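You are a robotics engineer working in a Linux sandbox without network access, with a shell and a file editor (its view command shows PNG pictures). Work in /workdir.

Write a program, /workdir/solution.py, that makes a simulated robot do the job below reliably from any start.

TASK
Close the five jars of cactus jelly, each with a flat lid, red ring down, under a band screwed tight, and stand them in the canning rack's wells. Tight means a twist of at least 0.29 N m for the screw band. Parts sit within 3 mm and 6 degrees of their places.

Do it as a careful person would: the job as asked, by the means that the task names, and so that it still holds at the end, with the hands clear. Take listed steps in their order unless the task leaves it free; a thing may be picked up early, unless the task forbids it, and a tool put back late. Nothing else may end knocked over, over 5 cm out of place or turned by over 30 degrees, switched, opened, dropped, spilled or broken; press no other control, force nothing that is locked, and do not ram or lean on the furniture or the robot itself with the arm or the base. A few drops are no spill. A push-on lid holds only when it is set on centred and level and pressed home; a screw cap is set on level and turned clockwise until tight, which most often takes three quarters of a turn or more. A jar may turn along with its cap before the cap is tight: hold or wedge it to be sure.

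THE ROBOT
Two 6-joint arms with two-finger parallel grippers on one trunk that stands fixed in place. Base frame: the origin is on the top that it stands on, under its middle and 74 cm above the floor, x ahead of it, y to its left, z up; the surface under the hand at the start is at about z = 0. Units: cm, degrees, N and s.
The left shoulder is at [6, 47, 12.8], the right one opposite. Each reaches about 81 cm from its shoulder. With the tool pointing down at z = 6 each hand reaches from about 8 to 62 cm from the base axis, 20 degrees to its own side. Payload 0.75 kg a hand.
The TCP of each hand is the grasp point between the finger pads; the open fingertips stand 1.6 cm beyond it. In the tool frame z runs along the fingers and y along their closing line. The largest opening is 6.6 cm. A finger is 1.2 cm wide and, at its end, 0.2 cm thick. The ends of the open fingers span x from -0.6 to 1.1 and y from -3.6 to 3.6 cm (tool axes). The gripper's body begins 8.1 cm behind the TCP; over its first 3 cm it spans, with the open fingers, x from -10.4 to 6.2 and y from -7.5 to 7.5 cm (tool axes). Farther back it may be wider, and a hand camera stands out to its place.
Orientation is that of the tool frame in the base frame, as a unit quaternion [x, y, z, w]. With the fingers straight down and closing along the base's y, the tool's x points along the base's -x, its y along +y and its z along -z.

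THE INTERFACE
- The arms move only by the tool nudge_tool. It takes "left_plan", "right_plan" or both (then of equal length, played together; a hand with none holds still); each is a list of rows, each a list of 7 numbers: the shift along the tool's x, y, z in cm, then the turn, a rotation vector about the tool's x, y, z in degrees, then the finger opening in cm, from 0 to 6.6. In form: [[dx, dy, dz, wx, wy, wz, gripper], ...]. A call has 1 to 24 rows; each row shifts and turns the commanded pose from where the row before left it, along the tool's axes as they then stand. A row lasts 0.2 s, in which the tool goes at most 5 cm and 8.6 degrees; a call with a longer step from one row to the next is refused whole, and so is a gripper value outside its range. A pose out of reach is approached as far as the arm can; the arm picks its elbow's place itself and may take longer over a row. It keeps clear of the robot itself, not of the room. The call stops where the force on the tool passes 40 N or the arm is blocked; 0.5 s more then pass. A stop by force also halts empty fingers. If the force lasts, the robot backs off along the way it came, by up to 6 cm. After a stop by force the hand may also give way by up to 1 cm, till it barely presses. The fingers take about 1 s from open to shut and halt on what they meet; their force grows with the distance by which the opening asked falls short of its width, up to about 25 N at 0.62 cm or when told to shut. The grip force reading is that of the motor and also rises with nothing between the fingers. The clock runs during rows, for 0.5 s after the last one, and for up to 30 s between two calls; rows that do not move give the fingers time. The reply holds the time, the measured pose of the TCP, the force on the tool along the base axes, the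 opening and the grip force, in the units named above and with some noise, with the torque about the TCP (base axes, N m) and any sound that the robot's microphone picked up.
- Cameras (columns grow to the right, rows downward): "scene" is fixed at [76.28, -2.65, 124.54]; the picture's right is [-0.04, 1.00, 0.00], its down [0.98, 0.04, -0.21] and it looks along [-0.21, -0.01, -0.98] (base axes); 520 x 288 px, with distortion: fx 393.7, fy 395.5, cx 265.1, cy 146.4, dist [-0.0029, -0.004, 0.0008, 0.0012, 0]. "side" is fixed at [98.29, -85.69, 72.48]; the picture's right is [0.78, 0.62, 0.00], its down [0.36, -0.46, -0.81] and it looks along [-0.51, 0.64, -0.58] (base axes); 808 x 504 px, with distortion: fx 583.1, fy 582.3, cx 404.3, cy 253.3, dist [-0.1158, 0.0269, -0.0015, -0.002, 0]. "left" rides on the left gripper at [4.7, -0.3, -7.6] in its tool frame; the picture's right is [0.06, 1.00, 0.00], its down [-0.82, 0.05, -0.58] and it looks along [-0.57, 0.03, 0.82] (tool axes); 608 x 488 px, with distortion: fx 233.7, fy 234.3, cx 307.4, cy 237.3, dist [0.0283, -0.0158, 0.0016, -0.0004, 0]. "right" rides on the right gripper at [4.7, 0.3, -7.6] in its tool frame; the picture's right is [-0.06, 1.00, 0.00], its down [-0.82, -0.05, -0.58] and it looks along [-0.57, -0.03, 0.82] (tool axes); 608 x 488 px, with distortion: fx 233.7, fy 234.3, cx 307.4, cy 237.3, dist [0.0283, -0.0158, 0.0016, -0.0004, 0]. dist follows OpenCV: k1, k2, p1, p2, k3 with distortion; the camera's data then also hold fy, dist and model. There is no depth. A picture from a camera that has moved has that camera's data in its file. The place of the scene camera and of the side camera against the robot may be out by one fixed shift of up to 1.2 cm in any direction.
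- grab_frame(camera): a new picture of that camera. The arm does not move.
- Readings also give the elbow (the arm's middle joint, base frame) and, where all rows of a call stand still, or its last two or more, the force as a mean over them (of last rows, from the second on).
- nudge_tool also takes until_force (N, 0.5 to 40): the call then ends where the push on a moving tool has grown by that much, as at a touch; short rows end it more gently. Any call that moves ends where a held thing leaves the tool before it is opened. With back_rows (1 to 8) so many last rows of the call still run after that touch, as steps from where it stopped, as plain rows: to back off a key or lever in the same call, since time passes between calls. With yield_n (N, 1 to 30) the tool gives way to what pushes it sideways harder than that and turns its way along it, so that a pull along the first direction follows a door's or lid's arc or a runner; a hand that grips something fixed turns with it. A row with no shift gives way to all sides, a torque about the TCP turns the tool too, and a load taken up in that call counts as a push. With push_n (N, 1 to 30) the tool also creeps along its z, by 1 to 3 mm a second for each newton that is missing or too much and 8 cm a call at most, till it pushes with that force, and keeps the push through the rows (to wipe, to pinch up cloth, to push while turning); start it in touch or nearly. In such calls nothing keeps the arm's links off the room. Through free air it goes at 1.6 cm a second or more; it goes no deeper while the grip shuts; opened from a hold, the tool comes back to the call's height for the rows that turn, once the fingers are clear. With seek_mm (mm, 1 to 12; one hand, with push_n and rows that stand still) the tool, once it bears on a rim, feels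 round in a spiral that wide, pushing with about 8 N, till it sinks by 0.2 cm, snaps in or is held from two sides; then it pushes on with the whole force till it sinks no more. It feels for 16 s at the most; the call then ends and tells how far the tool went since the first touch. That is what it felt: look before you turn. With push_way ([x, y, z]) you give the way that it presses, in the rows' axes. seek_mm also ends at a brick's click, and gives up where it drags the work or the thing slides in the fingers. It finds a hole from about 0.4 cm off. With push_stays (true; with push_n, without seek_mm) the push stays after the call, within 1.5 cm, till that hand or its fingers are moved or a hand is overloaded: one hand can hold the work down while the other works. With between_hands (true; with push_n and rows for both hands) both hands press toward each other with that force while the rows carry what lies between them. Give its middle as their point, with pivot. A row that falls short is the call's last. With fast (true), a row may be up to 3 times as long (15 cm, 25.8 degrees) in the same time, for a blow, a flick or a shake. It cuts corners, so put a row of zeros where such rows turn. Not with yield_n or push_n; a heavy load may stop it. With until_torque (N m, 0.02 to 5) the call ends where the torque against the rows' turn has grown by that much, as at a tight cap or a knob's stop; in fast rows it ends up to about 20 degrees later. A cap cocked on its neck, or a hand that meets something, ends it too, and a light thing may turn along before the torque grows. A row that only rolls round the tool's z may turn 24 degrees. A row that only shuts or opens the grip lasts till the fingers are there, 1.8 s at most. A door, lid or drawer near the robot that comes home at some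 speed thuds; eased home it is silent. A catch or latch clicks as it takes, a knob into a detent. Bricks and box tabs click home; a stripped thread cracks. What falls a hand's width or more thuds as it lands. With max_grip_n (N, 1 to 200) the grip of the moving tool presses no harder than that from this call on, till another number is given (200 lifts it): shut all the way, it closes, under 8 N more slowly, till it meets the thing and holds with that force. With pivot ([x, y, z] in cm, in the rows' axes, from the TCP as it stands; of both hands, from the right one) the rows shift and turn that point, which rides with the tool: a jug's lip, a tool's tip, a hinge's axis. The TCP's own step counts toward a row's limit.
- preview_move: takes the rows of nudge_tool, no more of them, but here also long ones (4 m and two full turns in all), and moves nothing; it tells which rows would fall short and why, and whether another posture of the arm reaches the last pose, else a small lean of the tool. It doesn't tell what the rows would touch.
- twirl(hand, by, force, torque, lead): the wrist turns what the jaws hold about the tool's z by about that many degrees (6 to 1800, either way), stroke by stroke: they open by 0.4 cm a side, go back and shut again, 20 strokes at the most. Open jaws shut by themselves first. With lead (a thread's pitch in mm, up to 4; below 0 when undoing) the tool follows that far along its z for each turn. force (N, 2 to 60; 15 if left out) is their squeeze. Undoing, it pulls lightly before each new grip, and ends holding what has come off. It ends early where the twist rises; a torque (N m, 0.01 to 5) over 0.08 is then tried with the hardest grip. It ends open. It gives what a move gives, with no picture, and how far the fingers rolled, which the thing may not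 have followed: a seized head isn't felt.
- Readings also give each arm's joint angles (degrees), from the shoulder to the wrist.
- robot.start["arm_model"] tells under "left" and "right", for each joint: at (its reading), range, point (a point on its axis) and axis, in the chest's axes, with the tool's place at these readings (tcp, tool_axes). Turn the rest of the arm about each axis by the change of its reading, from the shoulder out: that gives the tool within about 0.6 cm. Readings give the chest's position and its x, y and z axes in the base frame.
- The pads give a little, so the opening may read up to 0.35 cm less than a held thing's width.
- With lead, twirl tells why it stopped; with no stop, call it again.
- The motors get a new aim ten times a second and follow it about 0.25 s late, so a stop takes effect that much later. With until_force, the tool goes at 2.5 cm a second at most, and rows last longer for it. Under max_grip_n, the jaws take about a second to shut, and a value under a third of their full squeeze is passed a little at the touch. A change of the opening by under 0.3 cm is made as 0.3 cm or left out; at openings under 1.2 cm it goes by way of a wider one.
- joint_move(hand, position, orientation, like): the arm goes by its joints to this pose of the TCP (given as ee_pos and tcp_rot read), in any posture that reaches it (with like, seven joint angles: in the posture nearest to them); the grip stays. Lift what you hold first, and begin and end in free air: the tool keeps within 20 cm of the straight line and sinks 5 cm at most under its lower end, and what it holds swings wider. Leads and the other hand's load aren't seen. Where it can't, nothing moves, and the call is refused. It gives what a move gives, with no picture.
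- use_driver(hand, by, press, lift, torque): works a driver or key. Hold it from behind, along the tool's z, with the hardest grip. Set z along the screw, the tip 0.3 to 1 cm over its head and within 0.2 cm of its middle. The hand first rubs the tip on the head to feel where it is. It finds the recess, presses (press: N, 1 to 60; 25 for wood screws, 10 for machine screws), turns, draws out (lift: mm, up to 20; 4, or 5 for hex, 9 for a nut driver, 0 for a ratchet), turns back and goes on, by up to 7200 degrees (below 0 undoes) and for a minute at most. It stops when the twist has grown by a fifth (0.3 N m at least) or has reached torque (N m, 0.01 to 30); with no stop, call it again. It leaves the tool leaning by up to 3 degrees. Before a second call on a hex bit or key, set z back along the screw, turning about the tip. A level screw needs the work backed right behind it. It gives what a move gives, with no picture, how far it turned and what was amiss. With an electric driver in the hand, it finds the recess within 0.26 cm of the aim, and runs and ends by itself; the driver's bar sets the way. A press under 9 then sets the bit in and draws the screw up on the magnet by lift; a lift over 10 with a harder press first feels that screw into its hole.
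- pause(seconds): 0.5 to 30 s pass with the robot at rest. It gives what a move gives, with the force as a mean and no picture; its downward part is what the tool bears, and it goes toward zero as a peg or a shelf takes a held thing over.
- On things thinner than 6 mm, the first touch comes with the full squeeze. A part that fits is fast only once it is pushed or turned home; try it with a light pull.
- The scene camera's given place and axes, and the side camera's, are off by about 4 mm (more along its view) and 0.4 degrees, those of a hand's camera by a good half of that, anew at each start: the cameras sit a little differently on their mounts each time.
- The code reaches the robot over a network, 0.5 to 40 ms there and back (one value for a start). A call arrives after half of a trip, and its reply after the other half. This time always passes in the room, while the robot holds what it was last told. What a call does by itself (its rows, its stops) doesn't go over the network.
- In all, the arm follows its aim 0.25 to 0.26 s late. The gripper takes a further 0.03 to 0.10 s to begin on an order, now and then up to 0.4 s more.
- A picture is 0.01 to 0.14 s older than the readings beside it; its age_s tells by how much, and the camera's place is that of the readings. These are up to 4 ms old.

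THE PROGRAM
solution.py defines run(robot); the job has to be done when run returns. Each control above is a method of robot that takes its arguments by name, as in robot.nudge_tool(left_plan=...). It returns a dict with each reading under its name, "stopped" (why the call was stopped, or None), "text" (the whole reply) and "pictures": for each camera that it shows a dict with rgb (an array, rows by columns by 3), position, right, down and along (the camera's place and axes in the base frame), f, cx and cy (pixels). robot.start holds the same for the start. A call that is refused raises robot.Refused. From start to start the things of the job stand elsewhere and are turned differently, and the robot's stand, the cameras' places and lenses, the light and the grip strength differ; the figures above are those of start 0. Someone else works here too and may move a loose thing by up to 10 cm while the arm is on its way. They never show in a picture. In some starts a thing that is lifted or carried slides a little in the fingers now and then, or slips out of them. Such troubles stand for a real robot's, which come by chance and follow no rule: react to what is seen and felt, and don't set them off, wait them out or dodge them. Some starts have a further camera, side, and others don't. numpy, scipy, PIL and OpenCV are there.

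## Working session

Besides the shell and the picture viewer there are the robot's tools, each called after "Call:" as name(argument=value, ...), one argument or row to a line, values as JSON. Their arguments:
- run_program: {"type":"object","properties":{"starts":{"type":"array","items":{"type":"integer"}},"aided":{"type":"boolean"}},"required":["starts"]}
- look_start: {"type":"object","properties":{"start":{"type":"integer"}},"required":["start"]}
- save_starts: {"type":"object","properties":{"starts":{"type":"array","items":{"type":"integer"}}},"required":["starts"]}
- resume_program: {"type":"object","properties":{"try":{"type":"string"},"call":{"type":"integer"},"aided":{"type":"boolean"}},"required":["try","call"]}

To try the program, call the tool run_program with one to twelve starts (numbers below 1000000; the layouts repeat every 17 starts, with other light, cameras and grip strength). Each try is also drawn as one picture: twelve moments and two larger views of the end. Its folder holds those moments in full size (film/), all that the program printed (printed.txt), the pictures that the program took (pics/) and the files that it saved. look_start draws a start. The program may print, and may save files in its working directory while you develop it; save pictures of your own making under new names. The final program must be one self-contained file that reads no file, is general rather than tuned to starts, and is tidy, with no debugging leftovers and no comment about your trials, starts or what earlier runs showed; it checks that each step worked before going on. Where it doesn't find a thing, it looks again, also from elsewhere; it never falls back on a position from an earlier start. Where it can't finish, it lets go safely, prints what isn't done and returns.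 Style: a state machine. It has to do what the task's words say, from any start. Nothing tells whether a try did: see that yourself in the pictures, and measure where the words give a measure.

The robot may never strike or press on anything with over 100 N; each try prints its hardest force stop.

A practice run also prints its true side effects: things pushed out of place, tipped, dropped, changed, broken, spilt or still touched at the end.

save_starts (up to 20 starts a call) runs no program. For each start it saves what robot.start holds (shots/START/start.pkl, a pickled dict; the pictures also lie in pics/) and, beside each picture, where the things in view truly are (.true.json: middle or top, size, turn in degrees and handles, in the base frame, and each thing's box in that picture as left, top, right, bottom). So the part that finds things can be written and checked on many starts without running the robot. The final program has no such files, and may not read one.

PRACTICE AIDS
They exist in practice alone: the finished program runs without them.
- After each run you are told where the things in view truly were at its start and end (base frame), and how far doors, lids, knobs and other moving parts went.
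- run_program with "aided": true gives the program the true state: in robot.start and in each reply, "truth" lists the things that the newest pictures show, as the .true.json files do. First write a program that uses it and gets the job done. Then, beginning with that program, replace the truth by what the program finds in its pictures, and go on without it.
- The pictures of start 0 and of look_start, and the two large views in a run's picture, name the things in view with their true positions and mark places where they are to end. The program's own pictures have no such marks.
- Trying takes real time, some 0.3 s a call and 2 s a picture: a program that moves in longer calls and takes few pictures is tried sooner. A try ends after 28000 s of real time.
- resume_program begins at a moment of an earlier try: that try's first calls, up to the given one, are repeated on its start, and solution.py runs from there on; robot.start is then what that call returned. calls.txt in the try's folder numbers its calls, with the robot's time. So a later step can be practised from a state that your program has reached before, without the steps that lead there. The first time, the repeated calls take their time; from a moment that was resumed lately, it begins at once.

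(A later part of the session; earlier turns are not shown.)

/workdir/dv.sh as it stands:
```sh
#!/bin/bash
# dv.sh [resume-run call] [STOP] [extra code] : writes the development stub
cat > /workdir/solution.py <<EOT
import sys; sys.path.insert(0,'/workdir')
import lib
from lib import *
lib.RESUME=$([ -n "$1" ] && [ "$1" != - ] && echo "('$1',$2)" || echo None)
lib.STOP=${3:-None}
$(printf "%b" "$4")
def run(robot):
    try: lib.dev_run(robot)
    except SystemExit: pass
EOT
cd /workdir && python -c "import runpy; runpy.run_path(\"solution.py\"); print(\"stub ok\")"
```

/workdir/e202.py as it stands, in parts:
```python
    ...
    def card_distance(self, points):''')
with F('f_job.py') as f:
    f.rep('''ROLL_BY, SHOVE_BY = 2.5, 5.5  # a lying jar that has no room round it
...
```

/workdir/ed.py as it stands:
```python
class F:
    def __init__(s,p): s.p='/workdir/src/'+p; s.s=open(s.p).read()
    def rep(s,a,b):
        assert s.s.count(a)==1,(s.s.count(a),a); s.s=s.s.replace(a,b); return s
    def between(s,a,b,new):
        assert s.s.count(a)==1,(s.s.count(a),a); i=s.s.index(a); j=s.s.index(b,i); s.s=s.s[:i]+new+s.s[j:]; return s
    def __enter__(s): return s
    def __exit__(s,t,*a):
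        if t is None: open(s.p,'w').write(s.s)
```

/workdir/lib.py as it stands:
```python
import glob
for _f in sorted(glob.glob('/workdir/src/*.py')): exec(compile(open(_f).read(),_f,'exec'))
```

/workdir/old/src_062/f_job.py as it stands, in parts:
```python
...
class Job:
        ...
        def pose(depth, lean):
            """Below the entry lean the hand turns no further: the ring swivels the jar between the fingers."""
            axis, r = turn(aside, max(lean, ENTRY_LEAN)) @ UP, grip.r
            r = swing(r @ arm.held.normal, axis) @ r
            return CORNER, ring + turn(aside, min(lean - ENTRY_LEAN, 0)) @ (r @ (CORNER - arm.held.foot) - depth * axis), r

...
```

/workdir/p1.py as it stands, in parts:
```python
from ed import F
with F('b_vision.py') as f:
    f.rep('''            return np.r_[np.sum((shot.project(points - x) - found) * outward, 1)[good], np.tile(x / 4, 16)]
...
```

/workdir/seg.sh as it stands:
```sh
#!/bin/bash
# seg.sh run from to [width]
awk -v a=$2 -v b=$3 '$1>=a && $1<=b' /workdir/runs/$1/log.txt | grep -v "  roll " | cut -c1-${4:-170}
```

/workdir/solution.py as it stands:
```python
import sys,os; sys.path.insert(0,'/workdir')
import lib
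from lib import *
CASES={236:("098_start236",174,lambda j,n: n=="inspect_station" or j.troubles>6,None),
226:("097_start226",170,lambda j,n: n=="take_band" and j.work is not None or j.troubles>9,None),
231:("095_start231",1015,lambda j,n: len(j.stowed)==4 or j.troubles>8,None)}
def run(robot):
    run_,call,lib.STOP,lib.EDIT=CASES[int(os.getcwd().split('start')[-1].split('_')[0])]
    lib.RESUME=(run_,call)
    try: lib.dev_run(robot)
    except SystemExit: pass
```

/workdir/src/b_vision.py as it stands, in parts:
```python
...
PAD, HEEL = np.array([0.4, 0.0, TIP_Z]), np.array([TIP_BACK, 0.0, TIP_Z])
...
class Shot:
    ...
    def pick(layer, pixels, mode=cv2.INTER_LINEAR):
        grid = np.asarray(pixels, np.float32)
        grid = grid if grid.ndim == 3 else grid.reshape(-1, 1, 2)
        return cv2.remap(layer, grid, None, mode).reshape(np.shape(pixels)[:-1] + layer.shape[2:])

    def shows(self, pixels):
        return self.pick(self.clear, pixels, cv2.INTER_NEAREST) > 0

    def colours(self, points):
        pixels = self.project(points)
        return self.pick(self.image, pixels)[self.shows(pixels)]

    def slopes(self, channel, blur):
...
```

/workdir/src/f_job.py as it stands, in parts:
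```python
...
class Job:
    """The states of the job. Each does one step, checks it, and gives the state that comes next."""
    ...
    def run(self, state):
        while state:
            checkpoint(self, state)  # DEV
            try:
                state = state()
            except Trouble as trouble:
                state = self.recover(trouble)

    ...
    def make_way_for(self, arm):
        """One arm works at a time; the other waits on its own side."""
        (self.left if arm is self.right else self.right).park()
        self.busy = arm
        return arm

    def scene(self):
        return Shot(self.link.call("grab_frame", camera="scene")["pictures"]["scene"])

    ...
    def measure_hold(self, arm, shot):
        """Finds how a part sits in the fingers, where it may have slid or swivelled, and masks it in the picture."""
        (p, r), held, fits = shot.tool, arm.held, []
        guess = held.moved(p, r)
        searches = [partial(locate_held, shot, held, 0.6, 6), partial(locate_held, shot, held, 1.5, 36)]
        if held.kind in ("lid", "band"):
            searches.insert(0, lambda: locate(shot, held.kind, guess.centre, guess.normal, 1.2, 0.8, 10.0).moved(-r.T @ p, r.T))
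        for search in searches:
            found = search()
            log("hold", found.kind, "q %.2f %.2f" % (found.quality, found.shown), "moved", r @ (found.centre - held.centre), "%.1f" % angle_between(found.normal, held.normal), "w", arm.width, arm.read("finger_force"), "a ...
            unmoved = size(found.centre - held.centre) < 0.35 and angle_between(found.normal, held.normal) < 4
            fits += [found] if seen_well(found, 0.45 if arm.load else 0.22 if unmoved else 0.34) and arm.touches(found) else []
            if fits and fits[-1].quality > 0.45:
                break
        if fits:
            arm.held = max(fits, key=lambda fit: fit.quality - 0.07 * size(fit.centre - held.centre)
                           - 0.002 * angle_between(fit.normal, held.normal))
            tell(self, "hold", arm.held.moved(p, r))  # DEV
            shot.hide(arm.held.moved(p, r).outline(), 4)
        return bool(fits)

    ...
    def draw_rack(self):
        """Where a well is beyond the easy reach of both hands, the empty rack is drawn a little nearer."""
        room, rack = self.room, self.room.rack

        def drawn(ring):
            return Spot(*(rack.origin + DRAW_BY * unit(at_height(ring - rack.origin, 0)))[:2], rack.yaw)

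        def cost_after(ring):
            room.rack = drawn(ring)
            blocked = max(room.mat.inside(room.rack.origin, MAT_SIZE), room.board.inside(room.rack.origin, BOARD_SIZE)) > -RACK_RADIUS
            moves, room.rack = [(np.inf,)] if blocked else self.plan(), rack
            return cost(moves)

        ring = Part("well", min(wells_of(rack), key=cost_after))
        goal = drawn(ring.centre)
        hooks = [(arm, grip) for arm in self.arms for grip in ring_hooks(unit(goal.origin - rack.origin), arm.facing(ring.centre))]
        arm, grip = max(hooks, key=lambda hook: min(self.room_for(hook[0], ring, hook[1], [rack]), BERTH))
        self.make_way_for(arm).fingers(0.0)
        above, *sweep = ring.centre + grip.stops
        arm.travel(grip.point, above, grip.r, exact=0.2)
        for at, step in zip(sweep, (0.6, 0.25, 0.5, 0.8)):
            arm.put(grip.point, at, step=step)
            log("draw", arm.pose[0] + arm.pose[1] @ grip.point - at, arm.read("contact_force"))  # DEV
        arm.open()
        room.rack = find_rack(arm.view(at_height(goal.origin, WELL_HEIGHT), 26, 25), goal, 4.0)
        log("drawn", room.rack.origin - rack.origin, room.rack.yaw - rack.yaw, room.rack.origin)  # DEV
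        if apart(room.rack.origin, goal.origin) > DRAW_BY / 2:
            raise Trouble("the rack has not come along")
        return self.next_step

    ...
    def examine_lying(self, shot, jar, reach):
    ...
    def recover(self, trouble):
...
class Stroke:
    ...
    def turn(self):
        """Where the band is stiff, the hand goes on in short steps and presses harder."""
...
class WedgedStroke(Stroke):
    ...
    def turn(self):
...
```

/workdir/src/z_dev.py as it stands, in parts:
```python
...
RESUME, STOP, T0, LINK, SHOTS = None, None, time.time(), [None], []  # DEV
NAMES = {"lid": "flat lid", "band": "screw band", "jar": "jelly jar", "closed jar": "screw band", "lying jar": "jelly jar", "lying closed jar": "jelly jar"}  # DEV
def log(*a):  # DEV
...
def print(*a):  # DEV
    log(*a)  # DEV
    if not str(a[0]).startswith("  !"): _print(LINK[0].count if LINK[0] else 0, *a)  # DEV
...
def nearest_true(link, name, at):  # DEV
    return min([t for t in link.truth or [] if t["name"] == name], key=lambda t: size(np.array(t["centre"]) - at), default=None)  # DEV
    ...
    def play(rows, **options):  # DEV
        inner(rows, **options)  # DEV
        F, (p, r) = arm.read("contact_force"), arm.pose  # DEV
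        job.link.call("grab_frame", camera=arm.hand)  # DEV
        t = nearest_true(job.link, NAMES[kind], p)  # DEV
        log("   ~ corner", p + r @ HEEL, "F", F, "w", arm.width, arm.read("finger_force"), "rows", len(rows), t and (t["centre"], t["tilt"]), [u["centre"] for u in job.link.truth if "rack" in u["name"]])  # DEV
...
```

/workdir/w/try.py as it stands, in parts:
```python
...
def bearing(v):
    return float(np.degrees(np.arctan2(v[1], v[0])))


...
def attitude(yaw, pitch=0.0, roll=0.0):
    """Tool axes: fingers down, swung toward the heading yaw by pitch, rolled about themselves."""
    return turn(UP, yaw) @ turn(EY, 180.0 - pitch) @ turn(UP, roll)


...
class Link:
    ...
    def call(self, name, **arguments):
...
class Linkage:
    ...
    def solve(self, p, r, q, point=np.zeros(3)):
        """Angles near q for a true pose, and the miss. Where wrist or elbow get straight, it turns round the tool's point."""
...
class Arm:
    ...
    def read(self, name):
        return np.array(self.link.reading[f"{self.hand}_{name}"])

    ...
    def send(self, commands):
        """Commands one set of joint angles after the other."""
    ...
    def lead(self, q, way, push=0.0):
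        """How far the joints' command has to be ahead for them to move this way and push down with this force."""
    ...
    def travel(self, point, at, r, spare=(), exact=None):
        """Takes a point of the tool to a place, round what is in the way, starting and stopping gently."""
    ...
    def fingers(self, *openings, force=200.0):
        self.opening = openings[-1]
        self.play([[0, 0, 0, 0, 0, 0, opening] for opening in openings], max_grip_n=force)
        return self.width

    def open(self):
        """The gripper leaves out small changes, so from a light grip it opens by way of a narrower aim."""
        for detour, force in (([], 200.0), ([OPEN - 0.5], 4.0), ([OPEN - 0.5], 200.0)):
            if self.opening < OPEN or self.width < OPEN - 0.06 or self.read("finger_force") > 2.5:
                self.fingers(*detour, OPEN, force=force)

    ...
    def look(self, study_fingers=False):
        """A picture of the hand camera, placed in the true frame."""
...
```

View /workdir/runs/102_start231/film.png

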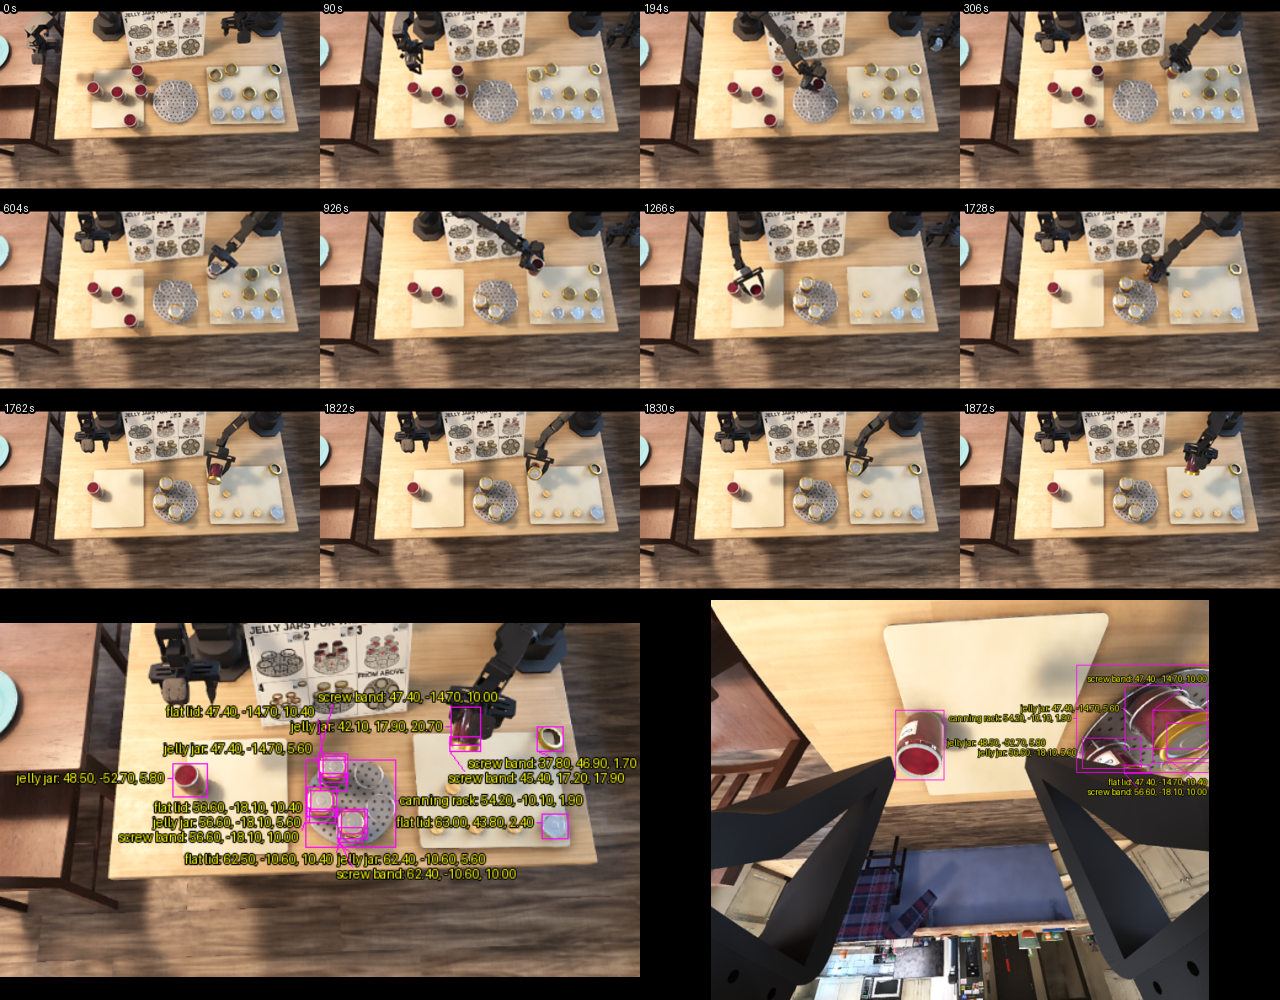

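```bash
cd /workdir && python - <<'EOF'
from ed import F
with F('b_vision.py') as f:
    f.rep('''        return self.pick(self.image, pixels)[self.shows(pixels)]
''','''        return self.pick(self.image, pixels)[self.shows(pixels)] if len(pixels) else np.zeros((0, 3))
''')
with F('f_job.py') as f:
    f.rep('''            except Trouble as trouble:
                state = self.recover(trouble)''','''            except (Trouble, ArithmeticError, ValueError, cv2.error) as trouble:
                if not isinstance(trouble, Trouble): import traceback; print(traceback.format_exc())  # DEV
                state = self.recover(trouble)''')
EOF
grep -n "BLADE *[,=]" src/b_vision.py; sed -n 34,42p src/b_vision.py
cat > x1.py <<'EOF'
import lib
from lib import *
log=lib.log
def truth(job,jar):
    job.link.call("grab_frame",camera="scene")
    j=nearest_true(job.link,"jelly jar",jar.middle); b=nearest_true(job.link,"screw band",jar.centre)
    c=np.array(j["centre"]); n=np.array(b["centre"])-c
    return "true %s tilt %s head %.1f (est %.1f)"%(c,j["tilt"],bearing(n),bearing(jar.normal))
def take_by_body(job,arm,jar):
    job.make_way_for(arm).open()
    log(truth(job,jar))
    yaw=bearing(jar.normal); r=attitude(yaw,0)
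    arm.travel(PAD,jar.middle+6*UP,r,exact=0.12)
    jar=job.examine_lying(arm.look(),jar,1.0); log(truth(job,jar))
    def st(tag,at): log(tag,"tip above axis %.2f"%(arm.pose[0]+arm.pose[1]@PAD-jar.middle)[2],"miss",(arm.pose[0]+arm.pose[1]@PAD-at)@turn(UP,yaw),"F",arm.read("contact_force"),"w",arm.width,arm.read("finger_force"))
    mid=jar.middle-0.2*jar.normal
    for h in (1.3,1.0):
        arm.put(PAD,mid+2.6*UP,step=0.6,exact=0.06)
        arm.put(PAD,mid+h*UP,step=0.25); st("down %.1f"%h,mid+h*UP)
        arm.fingers(5.0); st("shut",mid+h*UP)
        try:
            arm.put(PAD,mid+(h+1.6)*UP,step=0.3,learn=False); st("lifted",mid+(h+1.6)*UP); log(truth(job,jar))
            arm.play([[0,0,0,0,0,0,5.0]]*15); st("waited",mid+(h+1.6)*UP); log(truth(job,jar))
            arm.put(PAD,mid+h*UP,step=0.3,learn=False)
        except Trouble as t: log("T",t)
        arm.open(); arm.put(PAD,mid+6*UP,r,step=0.5); log(truth(job,jar))
        jar=job.examine_lying(arm.look(),jar,1.0); mid=jar.middle-0.2*jar.normal
    yaw=bearing(jar.normal); r=attitude(yaw,0)
    arm.put(PAD,mid+2.6*UP,r,step=0.6,exact=0.06)
    for h in np.arange(1.0,-4.6,-0.4):
        arm.put(PAD,mid+h*UP,step=0.2,learn=False) if 0 else None
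        q=arm.model.solve(mid+h*UP-r@PAD,r,arm.q,PAD)[0]
        arm.send([q+arm.lead(q,np.sign(q-arm.q)*0)]*2); st("push %.1f"%h,mid+h*UP)
        if (arm.pose[0]+arm.pose[1]@PAD-jar.middle)[2]<-1.2: break
    log(truth(job,jar))
    arm.fingers(5.0); st("shut",mid)
    raise SystemExit
Job.take_by_body=take_by_body
EOF
./dv.sh 095_start231 1015 None "import x1"
```

```text
40:BLADE = np.array([0.7, 0.0, -0.44])  # and here they take its body
# A finger in the tool frame, y counted outward from its pad.
TIP_Z, TIP_FRONT, TIP_BACK, TIP_THICK = 1.56, -0.09, 0.88, 0.21
FRONT_EDGE, BACK_EDGE = np.array([-1.09, 0.30, -3.0]), np.array([0.30, 0.64, -1.5])
PAD, HEEL = np.array([0.4, 0.0, TIP_Z]), np.array([TIP_BACK, 0.0, TIP_Z])
# The open fingertips are too close for a jar, but the fingers' back edges spread: here they fit its neck, and its band.
WAIST, ROOT = np.array([1.28, 0.0, -0.44]), np.array([1.88, 0.0, -3.44])
BLADE = np.array([0.7, 0.0, -0.44])  # and here they take its body


stub ok
```

Call:
resume_program(
  try="095_start231",
  call=1015,
  aided=true,
)

```text
start 231: the program ran to its end; ended at 1760 s after 74 calls; force stops 0; side effects: cj jar0 is still touched; picture: runs/103_start231/film.png
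truly, at the start (base frame, cm): canning rack middle [54.2, -10.1, 1.9], turned -92.0 degrees; jelly jar middle [51.4, -40.3, 5.8], turned -9.0 degrees; flat lid middle [62.5, 12.6, 2.4], turned 89.0 degrees; jelly jar middle [66.1, -33.6, 5.8], turned -104.0 degrees; flat lid middle [62.7, 23.0, 2.4], turned 89.0 degrees; jelly jar middle [50.6, -28.2, 5.8], turned -177.0 degrees; flat lid middle [62.8, 33.4, 2.4], turned 89.0 degrees; jelly jar middle [48.5, -52.7, 5.8], turned -41.0 degrees; flat lid middle [63.0, 43.8, 2.4], turned 89.0 degrees; jelly jar middle [39.7, -29.9, 5.8], turned 45.0 degrees; flat lid middle [51.6, 18.0, 2.4], turned 89.0 degrees; screw band middle [40.5, 12.9, 1.8], turned 89.0 degrees; screw band middle [37.3, 22.1, 1.8], turned -100.0 degrees; screw band middle [51.7, 30.5, 1.8], turned 68.0 degrees; screw band middle [37.9, 46.8, 1.7], turned 27.0 degrees; screw band middle [53.0, 42.6, 1.8], turned -62.0 degrees
truly, at the end (base frame, cm): canning rack middle [54.2, -10.1, 1.9], turned -92.0 degrees; jelly jar middle [43.2, 2.5, 3.5], turned -31.0 degrees; flat lid middle [56.6, -18.1, 10.4], turned 7.0 degrees; jelly jar middle [47.4, -14.7, 5.6], turned -129.0 degrees; flat lid middle [47.4, -14.7, 10.4], turned 12.0 degrees; jelly jar middle [62.4, -10.6, 5.6], turned 108.0 degrees; flat lid middle [40.9, -1.8, 3.6], turned -29.0 degrees; jelly jar middle [48.5, -52.7, 5.8], turned -41.0 degrees; flat lid middle [63.0, 43.8, 2.4], turned 89.0 degrees; jelly jar middle [56.6, -18.1, 5.6], turned -15.0 degrees; flat lid middle [62.5, -10.6, 10.4], turned 1.0 degrees; screw band middle [56.6, -18.1, 10.0], turned -64.0 degrees; screw band middle [62.4, -10.6, 10.0], turned 84.0 degrees; screw band middle [47.4, -14.7, 10.0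], turned -115.0 degrees; screw band middle [37.8, 47.0, 1.7], turned 27.0 degrees; screw band middle [41.1, -1.3, 3.6], turned -22.0 degrees
```

```bash
cd /workdir; ./seg.sh 103_start231 1023 1280 200
```

```text
1023 pushed left [-0.03  0.06 -0.07] [ 1.2 -1.6  2.5]
1026 pushed left [-2.49 -3.35  2.38] [  3.2 -20.4   6.3]
1027 pushed left [-0.36 -0.17  0.14] [-6.1  9.7  0. ]
1027 == find_work t 1690 real 58
1030 look left [44.36  9.22  4.  ] None
1030 found lying closed jar [38.65 -0.87  3.5 ] lean 90.0 q 0.59 1.00 | true [42.1, 3.4, 3.5] d [-0.67  0.14  0.  ] tilt 88
1030 == stand_up t 1695 real 67
1033 lying lying closed jar [38.82 -0.89  3.5 ] lean 90.0 q 0.51 1.00 | true [42.1, 3.4, 3.5] d [-0.51  0.13  0.  ] tilt 88
1033 == take_by_body t 1700 real 71
1034 true [42.1  3.4  3.5] tilt 88 head -121.2 (est -122.1)
1037 lying lying closed jar [38.76 -1.11  3.5 ] lean 90.0 q 0.52 1.00 | true [42.1, 3.4, 3.5] d [-0.58 -0.08  0.  ] tilt 88
1038 true [42.1  3.4  3.5] tilt 88 head -121.2 (est -121.9)
1045 down 1.3 tip above axis 1.89 miss [0.05 0.07 0.59] F [ 4.3 -4.7  6.5] w 6.59 0.0
1046 shut tip above axis 1.89 miss [0.13 0.02 0.59] F [ 4.8 -5.   8.1] w 5.98 23.3
1047   ! stop 1047 ['left_ee_pos: [42.23, 3.31, 7.59]', 'left_contact_force: [-5.9, 6.4, -1.8]', 'left_gripper_width: 5.04', 'left_elbow: [23.3, 26.51, 27.49]', "left joints allow a turn about the too
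1047 T stopped in row 5 (left hand): the held thing left the tool
1050 true [42.2  3.2  3.5] tilt 88 head -120.1 (est -121.9)
1051 lying lying closed jar [38.96 -1.35  3.5 ] lean 90.0 q 0.52 1.00 | true [42.2, 3.2, 3.5] d [-0.49 -0.12  0.  ] tilt 88
1057 down 1.0 tip above axis 1.05 miss [ 0.05 -0.15  0.05] F [ 6.3 -8.9 11.6] w 6.59 0.0
1058 shut tip above axis 1.03 miss [ 0.04 -0.14  0.03] F [ 6.3 -8.9 10.7] w 6.57 23.1
1059 lifted tip above axis 1.71 miss [-0.01 -0.2  -0.89] F [-13.2  14.6  -5.8] w 6.57 23.2
1060 true [42.2  3.3  4.2] tilt 89 head -120.1 (est -121.8)
1061 waited tip above axis 1.73 miss [-0.03 -0.16 -0.87] F [-11.   13.2  -5.6] w 6.57 22.6
1062 true [42.3  3.3  4.2] tilt 89 head -120.1 (est -121.8)
1066 true [42.3  3.3  3.5] tilt 88 head -120.1 (est -121.8)
1067 lying lying closed jar [39.06 -1.32  3.5 ] lean 90.0 q 0.50 1.00 | true [42.3, 3.3, 3.5] d [-0.53 -0.16  0.  ] tilt 88
1074 push 1.0 tip above axis 1.97 miss [0.17 0.12 0.97] F [  8.  -10.5   5.6] w 6.59 0.1
1075 push 0.6 tip above axis 1.91 miss [0.23 0.11 1.31] F [  7.5 -10.3   9. ] w 6.59 0.1
1076 push 0.2 tip above axis 1.91 miss [0.23 0.14 1.71] F [ 6.2 -7.8 10.6] w 6.59 0.1
1077 push -0.2 tip above axis 1.82 miss [0.28 0.12 2.02] F [ 2.8 -3.3 11.2] w 6.59 0.1
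1078 push -0.6 tip above axis 1.41 miss [0.45 0.28 2.01] F [ 1.  -2.4  5. ] w 6.59 0.0
1079 push -1.0 tip above axis 1.15 miss [0.51 0.28 2.15] F [-0.4 -0.3  8.2] w 6.59 0.2
1080 push -1.4 tip above axis 1.11 miss [0.52 0.35 2.51] F [ 4.3 -5.6 13.7] w 6.59 0.5
1081 push -1.8 tip above axis 1.13 miss [0.49 0.4  2.93] F [ 3.  -4.1 15.7] w 6.61 0.5
1082 push -2.2 tip above axis 1.10 miss [0.51 0.48 3.3 ] F [ 1.6 -2.  18.7] w 6.61 0.4
1083 push -2.6 tip above axis 1.09 miss [0.56 0.53 3.69] F [ 1.  -1.7 21.5] w 6.61 0.1
1084 push -3.0 tip above axis 1.07 miss [0.57 0.61 4.07] F [-1.2  1.5 22.1] w 6.61 0.1
1085 push -3.4 tip above axis 1.06 miss [0.59 0.68 4.46] F [-2.4  0.6 25.5] w 6.61 0.3
1086 push -3.8 tip above axis 1.05 miss [0.62 0.77 4.85] F [-4.5  6.1 27. ] w 6.61 0.1
1087 push -4.2 tip above axis 1.03 miss [0.65 0.86 5.23] F [-3.4  1.2 30.7] w 6.61 0.0
1088 true [43.2  2.5  3.5] tilt 89 head -118.9 (est -121.2)
1089 shut tip above axis 1.03 miss [0.67 0.91 1.03] F [-12.6  15.6  26.8] w 6.59 23.5
```

```bash
cd /workdir && ls && wc -l src/*.py && grep -n "^def \|^class \|^    def " src/f_job.py
```

```text
__pycache__
an1.py
an2.py
an3.py
an4.py
an5.py
an6.py
build.py
ctl.py
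dev.py
devbuild.py
dv.sh
e1.py
e10.py
e11.py
e12.py
e2.py
e20.py
e200.py
e201.py
e202.py
e21.py
e22.py
e3.py
e4.py
e5.py
e6.py
e7.py
e8.py
e9.py
ed.py
exp.py
kin.py
ld.py
lib.py
log.txt
mont.py
multi.py
off.py
old
p.py
p1.py
p2.py
p3.py
p4.py
p5.py
p6.py
p7.py
p8.py
p9.py
pics
plot.py
runs
seg.sh
shots
solution.py
src
start0
t1.py
t10.py
t100.py
t101.py
t102.py
t103.py
t104.py
t105.py
t11.py
t12.py
t13.py
t14.py
t15.py
t16.py
t17.py
t18.py
t19.py
t2.py
t20.py
t21.py
t22.py
t3.py
t30.py
t31.py
t32.py
t33.py
t34.py
t35.py
t36.py
t37.py
t38.py
t39.py
t4.py
t40.py
t41.py
t42.py
t43.py
t44.py
t45.py
t5.py
t50.py
t51.py
t52.py
t53.py
t54.py
t55.py
t56.py
t57.py
t58.py
t59.py
t6.py
t60.py
t61.py
t62.py
t63.py
t64.py
t65.py
t66.py
t67.py
t68.py
t69.py
t7.py
t70.py
t71.py
t72.py
t73.py
t74.py
t75.py
t76.py
t77.py
t78.py
t79.py
t8.py
t80.py
t81.py
t82.py
t83.py
t84.py
t85.py
t86.py
t87.py
t88.py
t89.py
t9.py
t90.py
t91.py
t92.py
t93.py
vis.py
w
x1.py
    96 src/a_base.py
   427 src/b_vision.py
   489 src/c_arm.py
   106 src/d_find.py
   171 src/e_room.py
  1295 src/f_job.py
    61 src/z_dev.py
  2645 total
25:class Grip:
30:    def __init__(self, point, offset, r, stops=((0.0, 0.0), (0.0, 3.0)), up=UP):
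36:def lid_grips(yaw, normal, height):
46:def band_grips(yaw, normal):
53:def neck_grips(yaw, pitch):
57:def mouth_grips(jar):
72:def body_grips(jar):
84:class Push:
87:    def __init__(self, jar, way, along=0.0):
91:    def outcome(self, floor):
98:    def grips(self, yaw):
110:def pushes_on(jar):
117:def root_grips(yaw, pitch, up=UP, stops=((0.0, 0.0), (0.0, 4.6))):
122:def ring_hooks(way, yaw):
130:def crowding(gap):
135:def cost(moves):
139:def twist_of(readings):
144:def levelled(r, held):
149:def seen_well(part, quality=0.4):
153:class Work(Part):
157:    def __init__(self, centre):
163:    def closed(self):
167:class Job:
170:    def __init__(self, robot):
183:    def run(self, state):
193:    def change(self):
199:    def make_way_for(self, arm):
205:    def scene(self):
208:    def domain(self, arm):
212:    def loose(self, kind):
215:    def missing(self, kind):
222:    def notice(self, shot, kinds):
242:    def lose(self, jar):
248:    def lying_in(self, shot, kind, taken):
254:    def search(self, arm):
263:    def calibrate(self, arm):
289:    def examine(self, shot, part, reach=2.5):
300:    def measure_hold(self, arm, shot):
321:    def check_hold(self, arm):
327:    def top_in(self, shot, reach):
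340:    def top_of_work(self, arm):
352:    def place_work(self, at, lost=False):
363:    def room_for(self, arm, part, grip, spare=()):
372:    def best_grip(self, arm, parts, grips, spare=(), enough=0.75 * BERTH):
386:    def jar_in(self, well):
389:    def waiting_jars(self):
393:    def gaps_round(self, jar):
407:    def plan(self, closed_jar=None, stands_in=None):
434:    def room_to_deliver(self, arm, spot, pitch):
438:    def station_cost(self, spot):
445:    def bands_near(self, spot):
448:    def free_spot(self, arm):
455:    def carrying_attitude(self, arm, place):
468:    def survey(self):
481:    def choose_station(self):
489:    def draw_rack(self):
519:    def next_step(self):
538:    def set_down(self, arm, spot):
552:    def leave(self, arm, spot=None):
574:    def put_aside(self):
580:    def look_for_jars(self):
586:    def arms_by_distance(self, place):
589:    def places_to_look(self):
606:    def find_work(self):
628:    def examine_lying(self, shot, jar, reach):
638:    def stand_up(self, jar):
652:    def ways_to_take(self, jar):
656:    def gain_by(self, push):
666:    def push_clear(self, jar):
695:    def raise_by_neck(self, arm, jar):
722:    def take_by_body(self, arm, jar):
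749:    def upend(self, arm, spot):
779:    def take_jar(self):
807:    def bring_jar(self, arm, back=False):
822:    def inspect_station(self):
857:    def choose(self, kind, part, grips):
865:    def under(self, part):
869:    def recheck(self, part, reach=2.5):
877:    def take_lid(self, lid=None):
913:    def nudge_lid(self, lid):
934:    def over_jar(self, kind):
947:    def lower_on_jar(self, height, above, beside=0.0):
956:    def set_lid(self):
963:    def take_band(self, band=None, then=None):
984:    def set_band(self):
998:    def tighten(self, band):
1018:    def take_closed_jar(self, well, arm, pitch):
1027:    def right_closed_jar(self):
1043:    def lift_closed_jar(self, arm, grip, pitch):
1065:    def check_rack(self, arm, well):
1083:    def move_rack(self, rack):
1088:    def stow(self, arm, well, pitch):
1114:    def inspect_closed_jar(self):
1135:    def recover(self, trouble):
1145:    def regroup(self):
1167:    def take_stock(self):
1174:    def finish(self):
1181:    def report(self):
1188:class Feel:
1191:    def __init__(self):
1195:    def free_twist(self):
1198:    def find_axis(self, misses):
1205:class Stroke:
1211:    def __init__(self, arm, band, jar, feel, stride):
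1217:    def going(self):
1221:    def command(self, roll, force):
1227:    def step(self, by, force):
1240:    def press(self):
1255:    def lift(self):
1259:    def turn(self):
1277:class WedgedStroke(Stroke):
1282:    def turn(self):
1293:def run(robot):
```

```bash
cd /workdir && cat x1.py && cat dv.sh && cat ed.py
```

```text
import lib
from lib import *
log=lib.log
def truth(job,jar):
    job.link.call("grab_frame",camera="scene")
    j=nearest_true(job.link,"jelly jar",jar.middle); b=nearest_true(job.link,"screw band",jar.centre)
    c=np.array(j["centre"]); n=np.array(b["centre"])-c
    return "true %s tilt %s head %.1f (est %.1f)"%(c,j["tilt"],bearing(n),bearing(jar.normal))
def take_by_body(job,arm,jar):
    job.make_way_for(arm).open()
    log(truth(job,jar))
    yaw=bearing(jar.normal); r=attitude(yaw,0)
    arm.travel(PAD,jar.middle+6*UP,r,exact=0.12)
    jar=job.examine_lying(arm.look(),jar,1.0); log(truth(job,jar))
    def st(tag,at): log(tag,"tip above axis %.2f"%(arm.pose[0]+arm.pose[1]@PAD-jar.middle)[2],"miss",(arm.pose[0]+arm.pose[1]@PAD-at)@turn(UP,yaw),"F",arm.read("contact_force"),"w",arm.width,arm.read("finger_force"))
    mid=jar.middle-0.2*jar.normal
    for h in (1.3,1.0):
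        arm.put(PAD,mid+2.6*UP,step=0.6,exact=0.06)
        arm.put(PAD,mid+h*UP,step=0.25); st("down %.1f"%h,mid+h*UP)
        arm.fingers(5.0); st("shut",mid+h*UP)
        try:
            arm.put(PAD,mid+(h+1.6)*UP,step=0.3,learn=False); st("lifted",mid+(h+1.6)*UP); log(truth(job,jar))
            arm.play([[0,0,0,0,0,0,5.0]]*15); st("waited",mid+(h+1.6)*UP); log(truth(job,jar))
            arm.put(PAD,mid+h*UP,step=0.3,learn=False)
        except Trouble as t: log("T",t)
        arm.open(); arm.put(PAD,mid+6*UP,r,step=0.5); log(truth(job,jar))
        jar=job.examine_lying(arm.look(),jar,1.0); mid=jar.middle-0.2*jar.normal
    yaw=bearing(jar.normal); r=attitude(yaw,0)
    arm.put(PAD,mid+2.6*UP,r,step=0.6,exact=0.06)
    for h in np.arange(1.0,-4.6,-0.4):
        arm.put(PAD,mid+h*UP,step=0.2,learn=False) if 0 else None
        q=arm.model.solve(mid+h*UP-r@PAD,r,arm.q,PAD)[0]
        arm.send([q+arm.lead(q,np.sign(q-arm.q)*0)]*2); st("push %.1f"%h,mid+h*UP)
        if (arm.pose[0]+arm.pose[1]@PAD-jar.middle)[2]<-1.2: break
    log(truth(job,jar))
    arm.fingers(5.0); st("shut",mid)
    raise SystemExit
Job.take_by_body=take_by_body
#!/bin/bash
# dv.sh [resume-run call] [STOP] [extra code] : writes the development stub
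cat > /workdir/solution.py <<EOT
import sys; sys.path.insert(0,'/workdir')
import lib
from lib import *
lib.RESUME=$([ -n "$1" ] && [ "$1" != - ] && echo "('$1',$2)" || echo None)
lib.STOP=${3:-None}
$(printf "%b" "$4")
def run(robot):
    try: lib.dev_run(robot)
    except SystemExit: pass
EOT
cd /workdir && python -c "import runpy; runpy.run_path(\"solution.py\"); print(\"stub ok\")"
class F:
    def __init__(s,p): s.p='/workdir/src/'+p; s.s=open(s.p).read()
    def rep(s,a,b):
        assert s.s.count(a)==1,(s.s.count(a),a); s.s=s.s.replace(a,b); return s
    def between(s,a,b,new):
        assert s.s.count(a)==1,(s.s.count(a),a); i=s.s.index(a); j=s.s.index(b,i); s.s=s.s[:i]+new+s.s[j:]; return s
    def __enter__(s): return s
    def __exit__(s,t,*a):
        if t is None: open(s.p,'w').write(s.s)
```

```bash
cd /workdir && sed -n 1,210p src/f_job.py
```

```text
# ---------------------------------------------------------------- the job

JAR_HEIGHT, CLOSED_HEIGHT = BULK["jar"][1], BULK["closed jar"][1]
LID_RISE = 0.19  # a seated lid's top above the rim
BAND_RISE = 1.3  # a band's top above the rim, when it is well round the lid and not yet on the thread
JAR_WEIGHT, LID_SQUEEZE, SWIVEL_SQUEEZE = 4.0, 9.0, 7.0  # N
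KINDS = ("jar", "lid", "band")  # in the order in which they are put together
TIGHT, MOST_STROKES = 0.29, 12  # N m, and tries to reach it
MOST_TROUBLES, MOST_SETBACKS = 40, 8  # in all, and without any progress between them
# How far from its top a jar is gripped: standing open, standing closed, lying by the neck, lying by the body.
NECK_GRIP, BAND_GRIP, MOUTH_GRIP, BODY_GRIP = 0.75, 1.7, 1.7, 4.5
ROLL_BY, SHOVE_BY, MOST_PUSHES = 2.5, 5.5, 10  # a fallen jar that has no room round it
DRAW_BY = 3.6  # a rack that is out of reach
RAISED_SLANT = 42.0  # between the fingers and a jar that they have raised by its neck
ROOT_PITCHES, YAWS = (32.0, 44.0, 54.0, 62.0, 70.0, 75.0), (0, 10, -10, 20, -20, 30, -30)
# Views for calibration: ahead, aside, distance, pitch, roll and yaw.
VIEWS = [(-6, -6, 28, 0, 0, 0), (-4, 6, 26, 0, 60, 0), (0, 0, 24, 5, 130, 0), (0, -3, 24, 10, 60, 0), (8, 0, 26, 30, 0, 0),
         (0, -3, 24, 15, -60, 0), (-2, 2, 24, 5, -130, 0), (-3, -2, 22, 22, -55, 35), (-2, -3, 22, 28, 0, -30)]
# Where missing parts are looked for, from the middle of the mat or the board: ahead, and outward.
SEARCH = [(-3, 0), (-22, 14), (-24, -3), (-6, 20), (10, 20), (8, -9), (8, 9), (-12, -9), (0, -22), (-12, -24)]


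class Grip:
    """Where a point of the tool goes, counted from the top of a part, and how the tool is turned.

    Its stops are the places that it passes there: how far ahead, and how far up."""

    def __init__(self, point, offset, r, stops=((0.0, 0.0), (0.0, 3.0)), up=UP):
        self.point, self.offset, self.r = point, offset, r
        self.ahead = unit(cross(r[:, 1], up))
        self.stops = [offset + ahead * self.ahead + rise * up for ahead, rise in stops]


def lid_grips(yaw, normal, height):
    """A lid is wider than the fingertips open, so they come down beyond its middle and draw back round it."""
    for off, pitch in itertools.product((0, 20, -20, 40, -40), (40, 32, 46, 22)):
        tilt = swing(UP, normal)
        r = tilt @ attitude(yaw + off, pitch)
        depth = np.clip(height - 3.3 * abs(r[2, 1]) + 0.05, 0.3, 1.25)
        beyond_middle = max((depth - 0.1) * np.tan((pitch + 11.3) * RADIAN) + 0.15, 0.8 + 0.55 * (depth - 0.3))
        yield Grip(HEEL, tilt @ (beyond_middle * heading(yaw + off) - depth * UP), r, ((0.0, 0.0), (1.7, 0.0), (1.7, 3.0)))


def band_grips(yaw, normal):
    """A band is pinched by its wall."""
    for off, pitch, side in itertools.product((0, 25, -25, 50, -50), (15, 3, 27), (1, -1)):
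        r = swing(UP, normal) @ attitude(yaw + off, pitch)
        yield Grip(PAD, -side * 3.25 * r[:, 1] - (0.55 - 0.5 * np.sin(pitch * RADIAN)) * normal, r)


def neck_grips(yaw, pitch):
    return [Grip(WAIST, -NECK_GRIP * UP, attitude(yaw + off, pitch), ((0.0, 0.0), (0.0, 3.2))) for off in YAWS]


def mouth_grips(jar):
    """The fingers come down before the mouth of a fallen jar, as low as they can, slide onto the neck and raise it round the foot."""
    banks = (0, 3, -3, 7, -7, 13, -13, 19, -19) + (jar.lean < 50) * (*range(30, 360, 30),)
    for bank, pitch in itertools.product(banks, (8, 0, 16)):
        own, slant = turn(jar.normal, bank) @ swing(UP, jar.normal), max(jar.lean + pitch, RAISED_SLANT)
        r, side = own @ attitude(bearing(jar.normal), slant), -own @ heading(bearing(jar.normal))
        before, low = 2.1 + max(jar.normal @ r @ (WAIST - PAD), 0.0), min(3.3 * abs(r[2, 1]) - 0.7, 0.0) * (slant > 60)
        stops = ((before, 4.2), (before, 1.9), (before, low), (0.0, low), (0.0, 0.0))
        grip = Grip(WAIST, -np.interp(slant, (60, 85), (NECK_GRIP, MOUTH_GRIP)) * jar.normal, r, stops, side if jar.normal[2] else UP)
        edge = (0.6 - JAR_HEIGHT) * jar.normal - 3.39 * side
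        arc = [edge + turn(r[:, 1], (RAISED_SLANT - slant) * k / 3) @ (grip.offset - edge) for k in (1, 2, 3)]
        grip.stops += [*arc, arc[-1] + 3.5 * UP]
        yield grip


def body_grips(jar):
    """The fingers come down behind the foot of a lying jar and slide along its body as low as they can.

    Their leading edges lean over the jar, and so roll it into the middle."""
    for bank, pitch in itertools.product((0, 4, -4, 8, -8, 13, -13), (-10, -3, 5)):
        r, up = (turn(jar.normal, bank) @ v for v in (attitude(bearing(jar.normal), pitch), UP))
        tips = (box((TIP_FRONT, TIP_BACK), (-3.4, 3.4), (TIP_Z, TIP_Z), 7) - BLADE) @ r.T
        low, end = (0.25 - BULK["jar"][0] - tips[:, 2].min()) / up[2], BODY_GRIP - BULK[jar.kind][1] - 2.0 - (tips @ jar.normal).max()
        stops = ((end, 6.6), (end, 2.6), (end, low), (0.45 * end, low), (0.0, low), (0.0, low / 3))
        yield Grip(BLADE, -BODY_GRIP * jar.normal, r, stops, up)


class Push:
    """A fallen jar is rolled from the side, turned by a push near one end, or shoved along its axis."""

    def __init__(self, jar, way, along=0.0):
        self.jar, self.way, self.along, self.across = jar, way, along, abs(way @ jar.normal) < 0.1
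        self.length = ROLL_BY if self.across else SHOVE_BY

    def outcome(self, floor):
        """Where the jar is likely to lie afterwards. floor gives the height under a point."""
        jar, (radius, height) = self.jar, BULK[self.jar.kind]
        middle = jar.middle + (0.5 if self.along else 1.0) * self.length * self.way
        axis = unit(heading(bearing(jar.normal)) + 0.09 * self.along * self.way)
        return Part(jar.kind, at_height(middle, floor(middle) + radius) + height / 2 * axis, axis)

    def grips(self, yaw):
        """The shut fingertips come down beside the jar, push, and go up again."""
        jar, extent = self.jar, 0.1 + ((self.jar.middle - self.jar.outline()) @ self.way).max()
        start = jar.middle + self.along * jar.normal + (0.5 if self.along else 1.2) * UP
        start, end = start if self.across else at_height(start, WELL_HEIGHT + 1.0), self.length + 0.8 - extent
        stops = ((-extent - 1.6, 4.5), (-extent - 1.6, 0.0), (end, 0.0), (end - 2.0, 4.5))
        for off, pitch in itertools.product((0, 45, -45, 90, -90), (8, 25, 40)):
            grip = Grip(PAD, start - jar.centre, attitude(yaw + off, pitch))
            grip.stops = [grip.offset + ahead * self.way + up * UP for ahead, up in stops]
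            yield grip


def pushes_on(jar):
    """The ways to push a fallen jar, which is never by an open mouth."""
    axis = heading(bearing(jar.normal))
    across = [Push(jar, side * cross(UP, axis), along) for side, along in itertools.product((1, -1), (0.0, 3.7, -3.7))]
    return [*across, Push(jar, axis)] + [Push(jar, -axis)] * (jar.kind != "lying jar")


def root_grips(yaw, pitch, up=UP, stops=((0.0, 0.0), (0.0, 4.6))):
    """A closed jar is wider than the fingertips open, so they come down beyond it and their roots take its band."""
    return [Grip(ROOT, -BAND_GRIP * up, swing(UP, up) @ attitude(yaw + off, pitch), stops, up) for off in YAWS]


def ring_hooks(way, yaw):
    """The shut fingertips dip into a ring of the rack and draw it this way."""
    for pitch, off in itertools.product((20, 32, 44), (0, 30, -30)):
        grip = Grip(PAD - 1.4 * UP, 0 * UP, attitude(yaw + off, pitch))
        grip.stops = [ahead * way + up * UP for ahead, up in ((1, 5), (1, 0), (DRAW_BY + 3.8, 0), (DRAW_BY + 2, 0), (DRAW_BY + 2, 5))]
        yield grip


def crowding(gap):
    """The cost of having no more room than this."""
    return np.exp(-1.5 * np.maximum(gap, -5.0))


def cost(moves):
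    return sum(move[0] for move in moves)


def twist_of(readings):
    """The twist that a band has taken, by the greatest of these readings."""
    return sum(sorted(readings)[-4:]) / 4


def levelled(r, held):
    """The tool's axes, turned so that what it holds is level."""
    return swing(r @ held.normal, UP) @ r


def seen_well(part, quality=0.4):
    return part.quality > quality and part.shown > 0.3


class Work(Part):
    """The jar that is being closed: the kind of part that is uppermost on it, and how far its band has been turned."""
    lost = False  # DEV

    def __init__(self, centre):
        super().__init__("jar", centre)
        self.top, self.strokes, self.twists = "jar", 0, []
        self.tight = self.lost = self.wedged = False

    @property
    def closed(self):
        return Part("closed jar", self.centre + (CLOSED_HEIGHT - JAR_HEIGHT) * self.normal, self.normal)


class Job:
    """The states of the job. Each does one step, checks it, and gives the state that comes next."""

    def __init__(self, robot):
        self.link, self.room = Link(robot), Room()
        self.arms = self.left, self.right = [Arm(self.link, hand, self.room) for hand in ("left", "right")]
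        self.room.fit(Shot(robot.start["pictures"]["scene"]), [arm.shoulder for arm in self.arms])
        self.busy = self.left  # the arm that worked last
        self.station = None  # the spot of the mat where the jars are closed
        self.work = None
        self.stowed = {}  # the closed jars, by their wells
        self.tried = []  # the ways to the rack that have been begun with the jar in work
        self.pushed_from = []  # how a fallen jar lay before each push
        self.feel = Feel()
        self.troubles = self.setbacks = self.slack_bands = 0

    def run(self, state):
        while state:
            checkpoint(self, state)  # DEV
            try:
                state = state()
            except (Trouble, ArithmeticError, ValueError, cv2.error) as trouble:
                if not isinstance(trouble, Trouble): import traceback; print(traceback.format_exc())  # DEV
                state = self.recover(trouble)

    @property
    def change(self):
        """A step that has failed is tried again from another side."""
        return (0, 0, 12, -12, 22, -22)[self.setbacks % 6]

    # ------------------------------------------------------------ looking

    def make_way_for(self, arm):
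        """One arm works at a time; the other waits on its own side."""
        (self.left if arm is self.right else self.right).park()
        self.busy = arm
        return arm

    def scene(self):
        return Shot(self.link.call("grab_frame", camera="scene")["pictures"]["scene"])

    def domain(self, arm):
        """The fixture that an arm takes its parts from, and their kinds."""
        return (self.room.mat, ("lid", "band")) if arm is self.left else (self.room.board, ("jar",))
```

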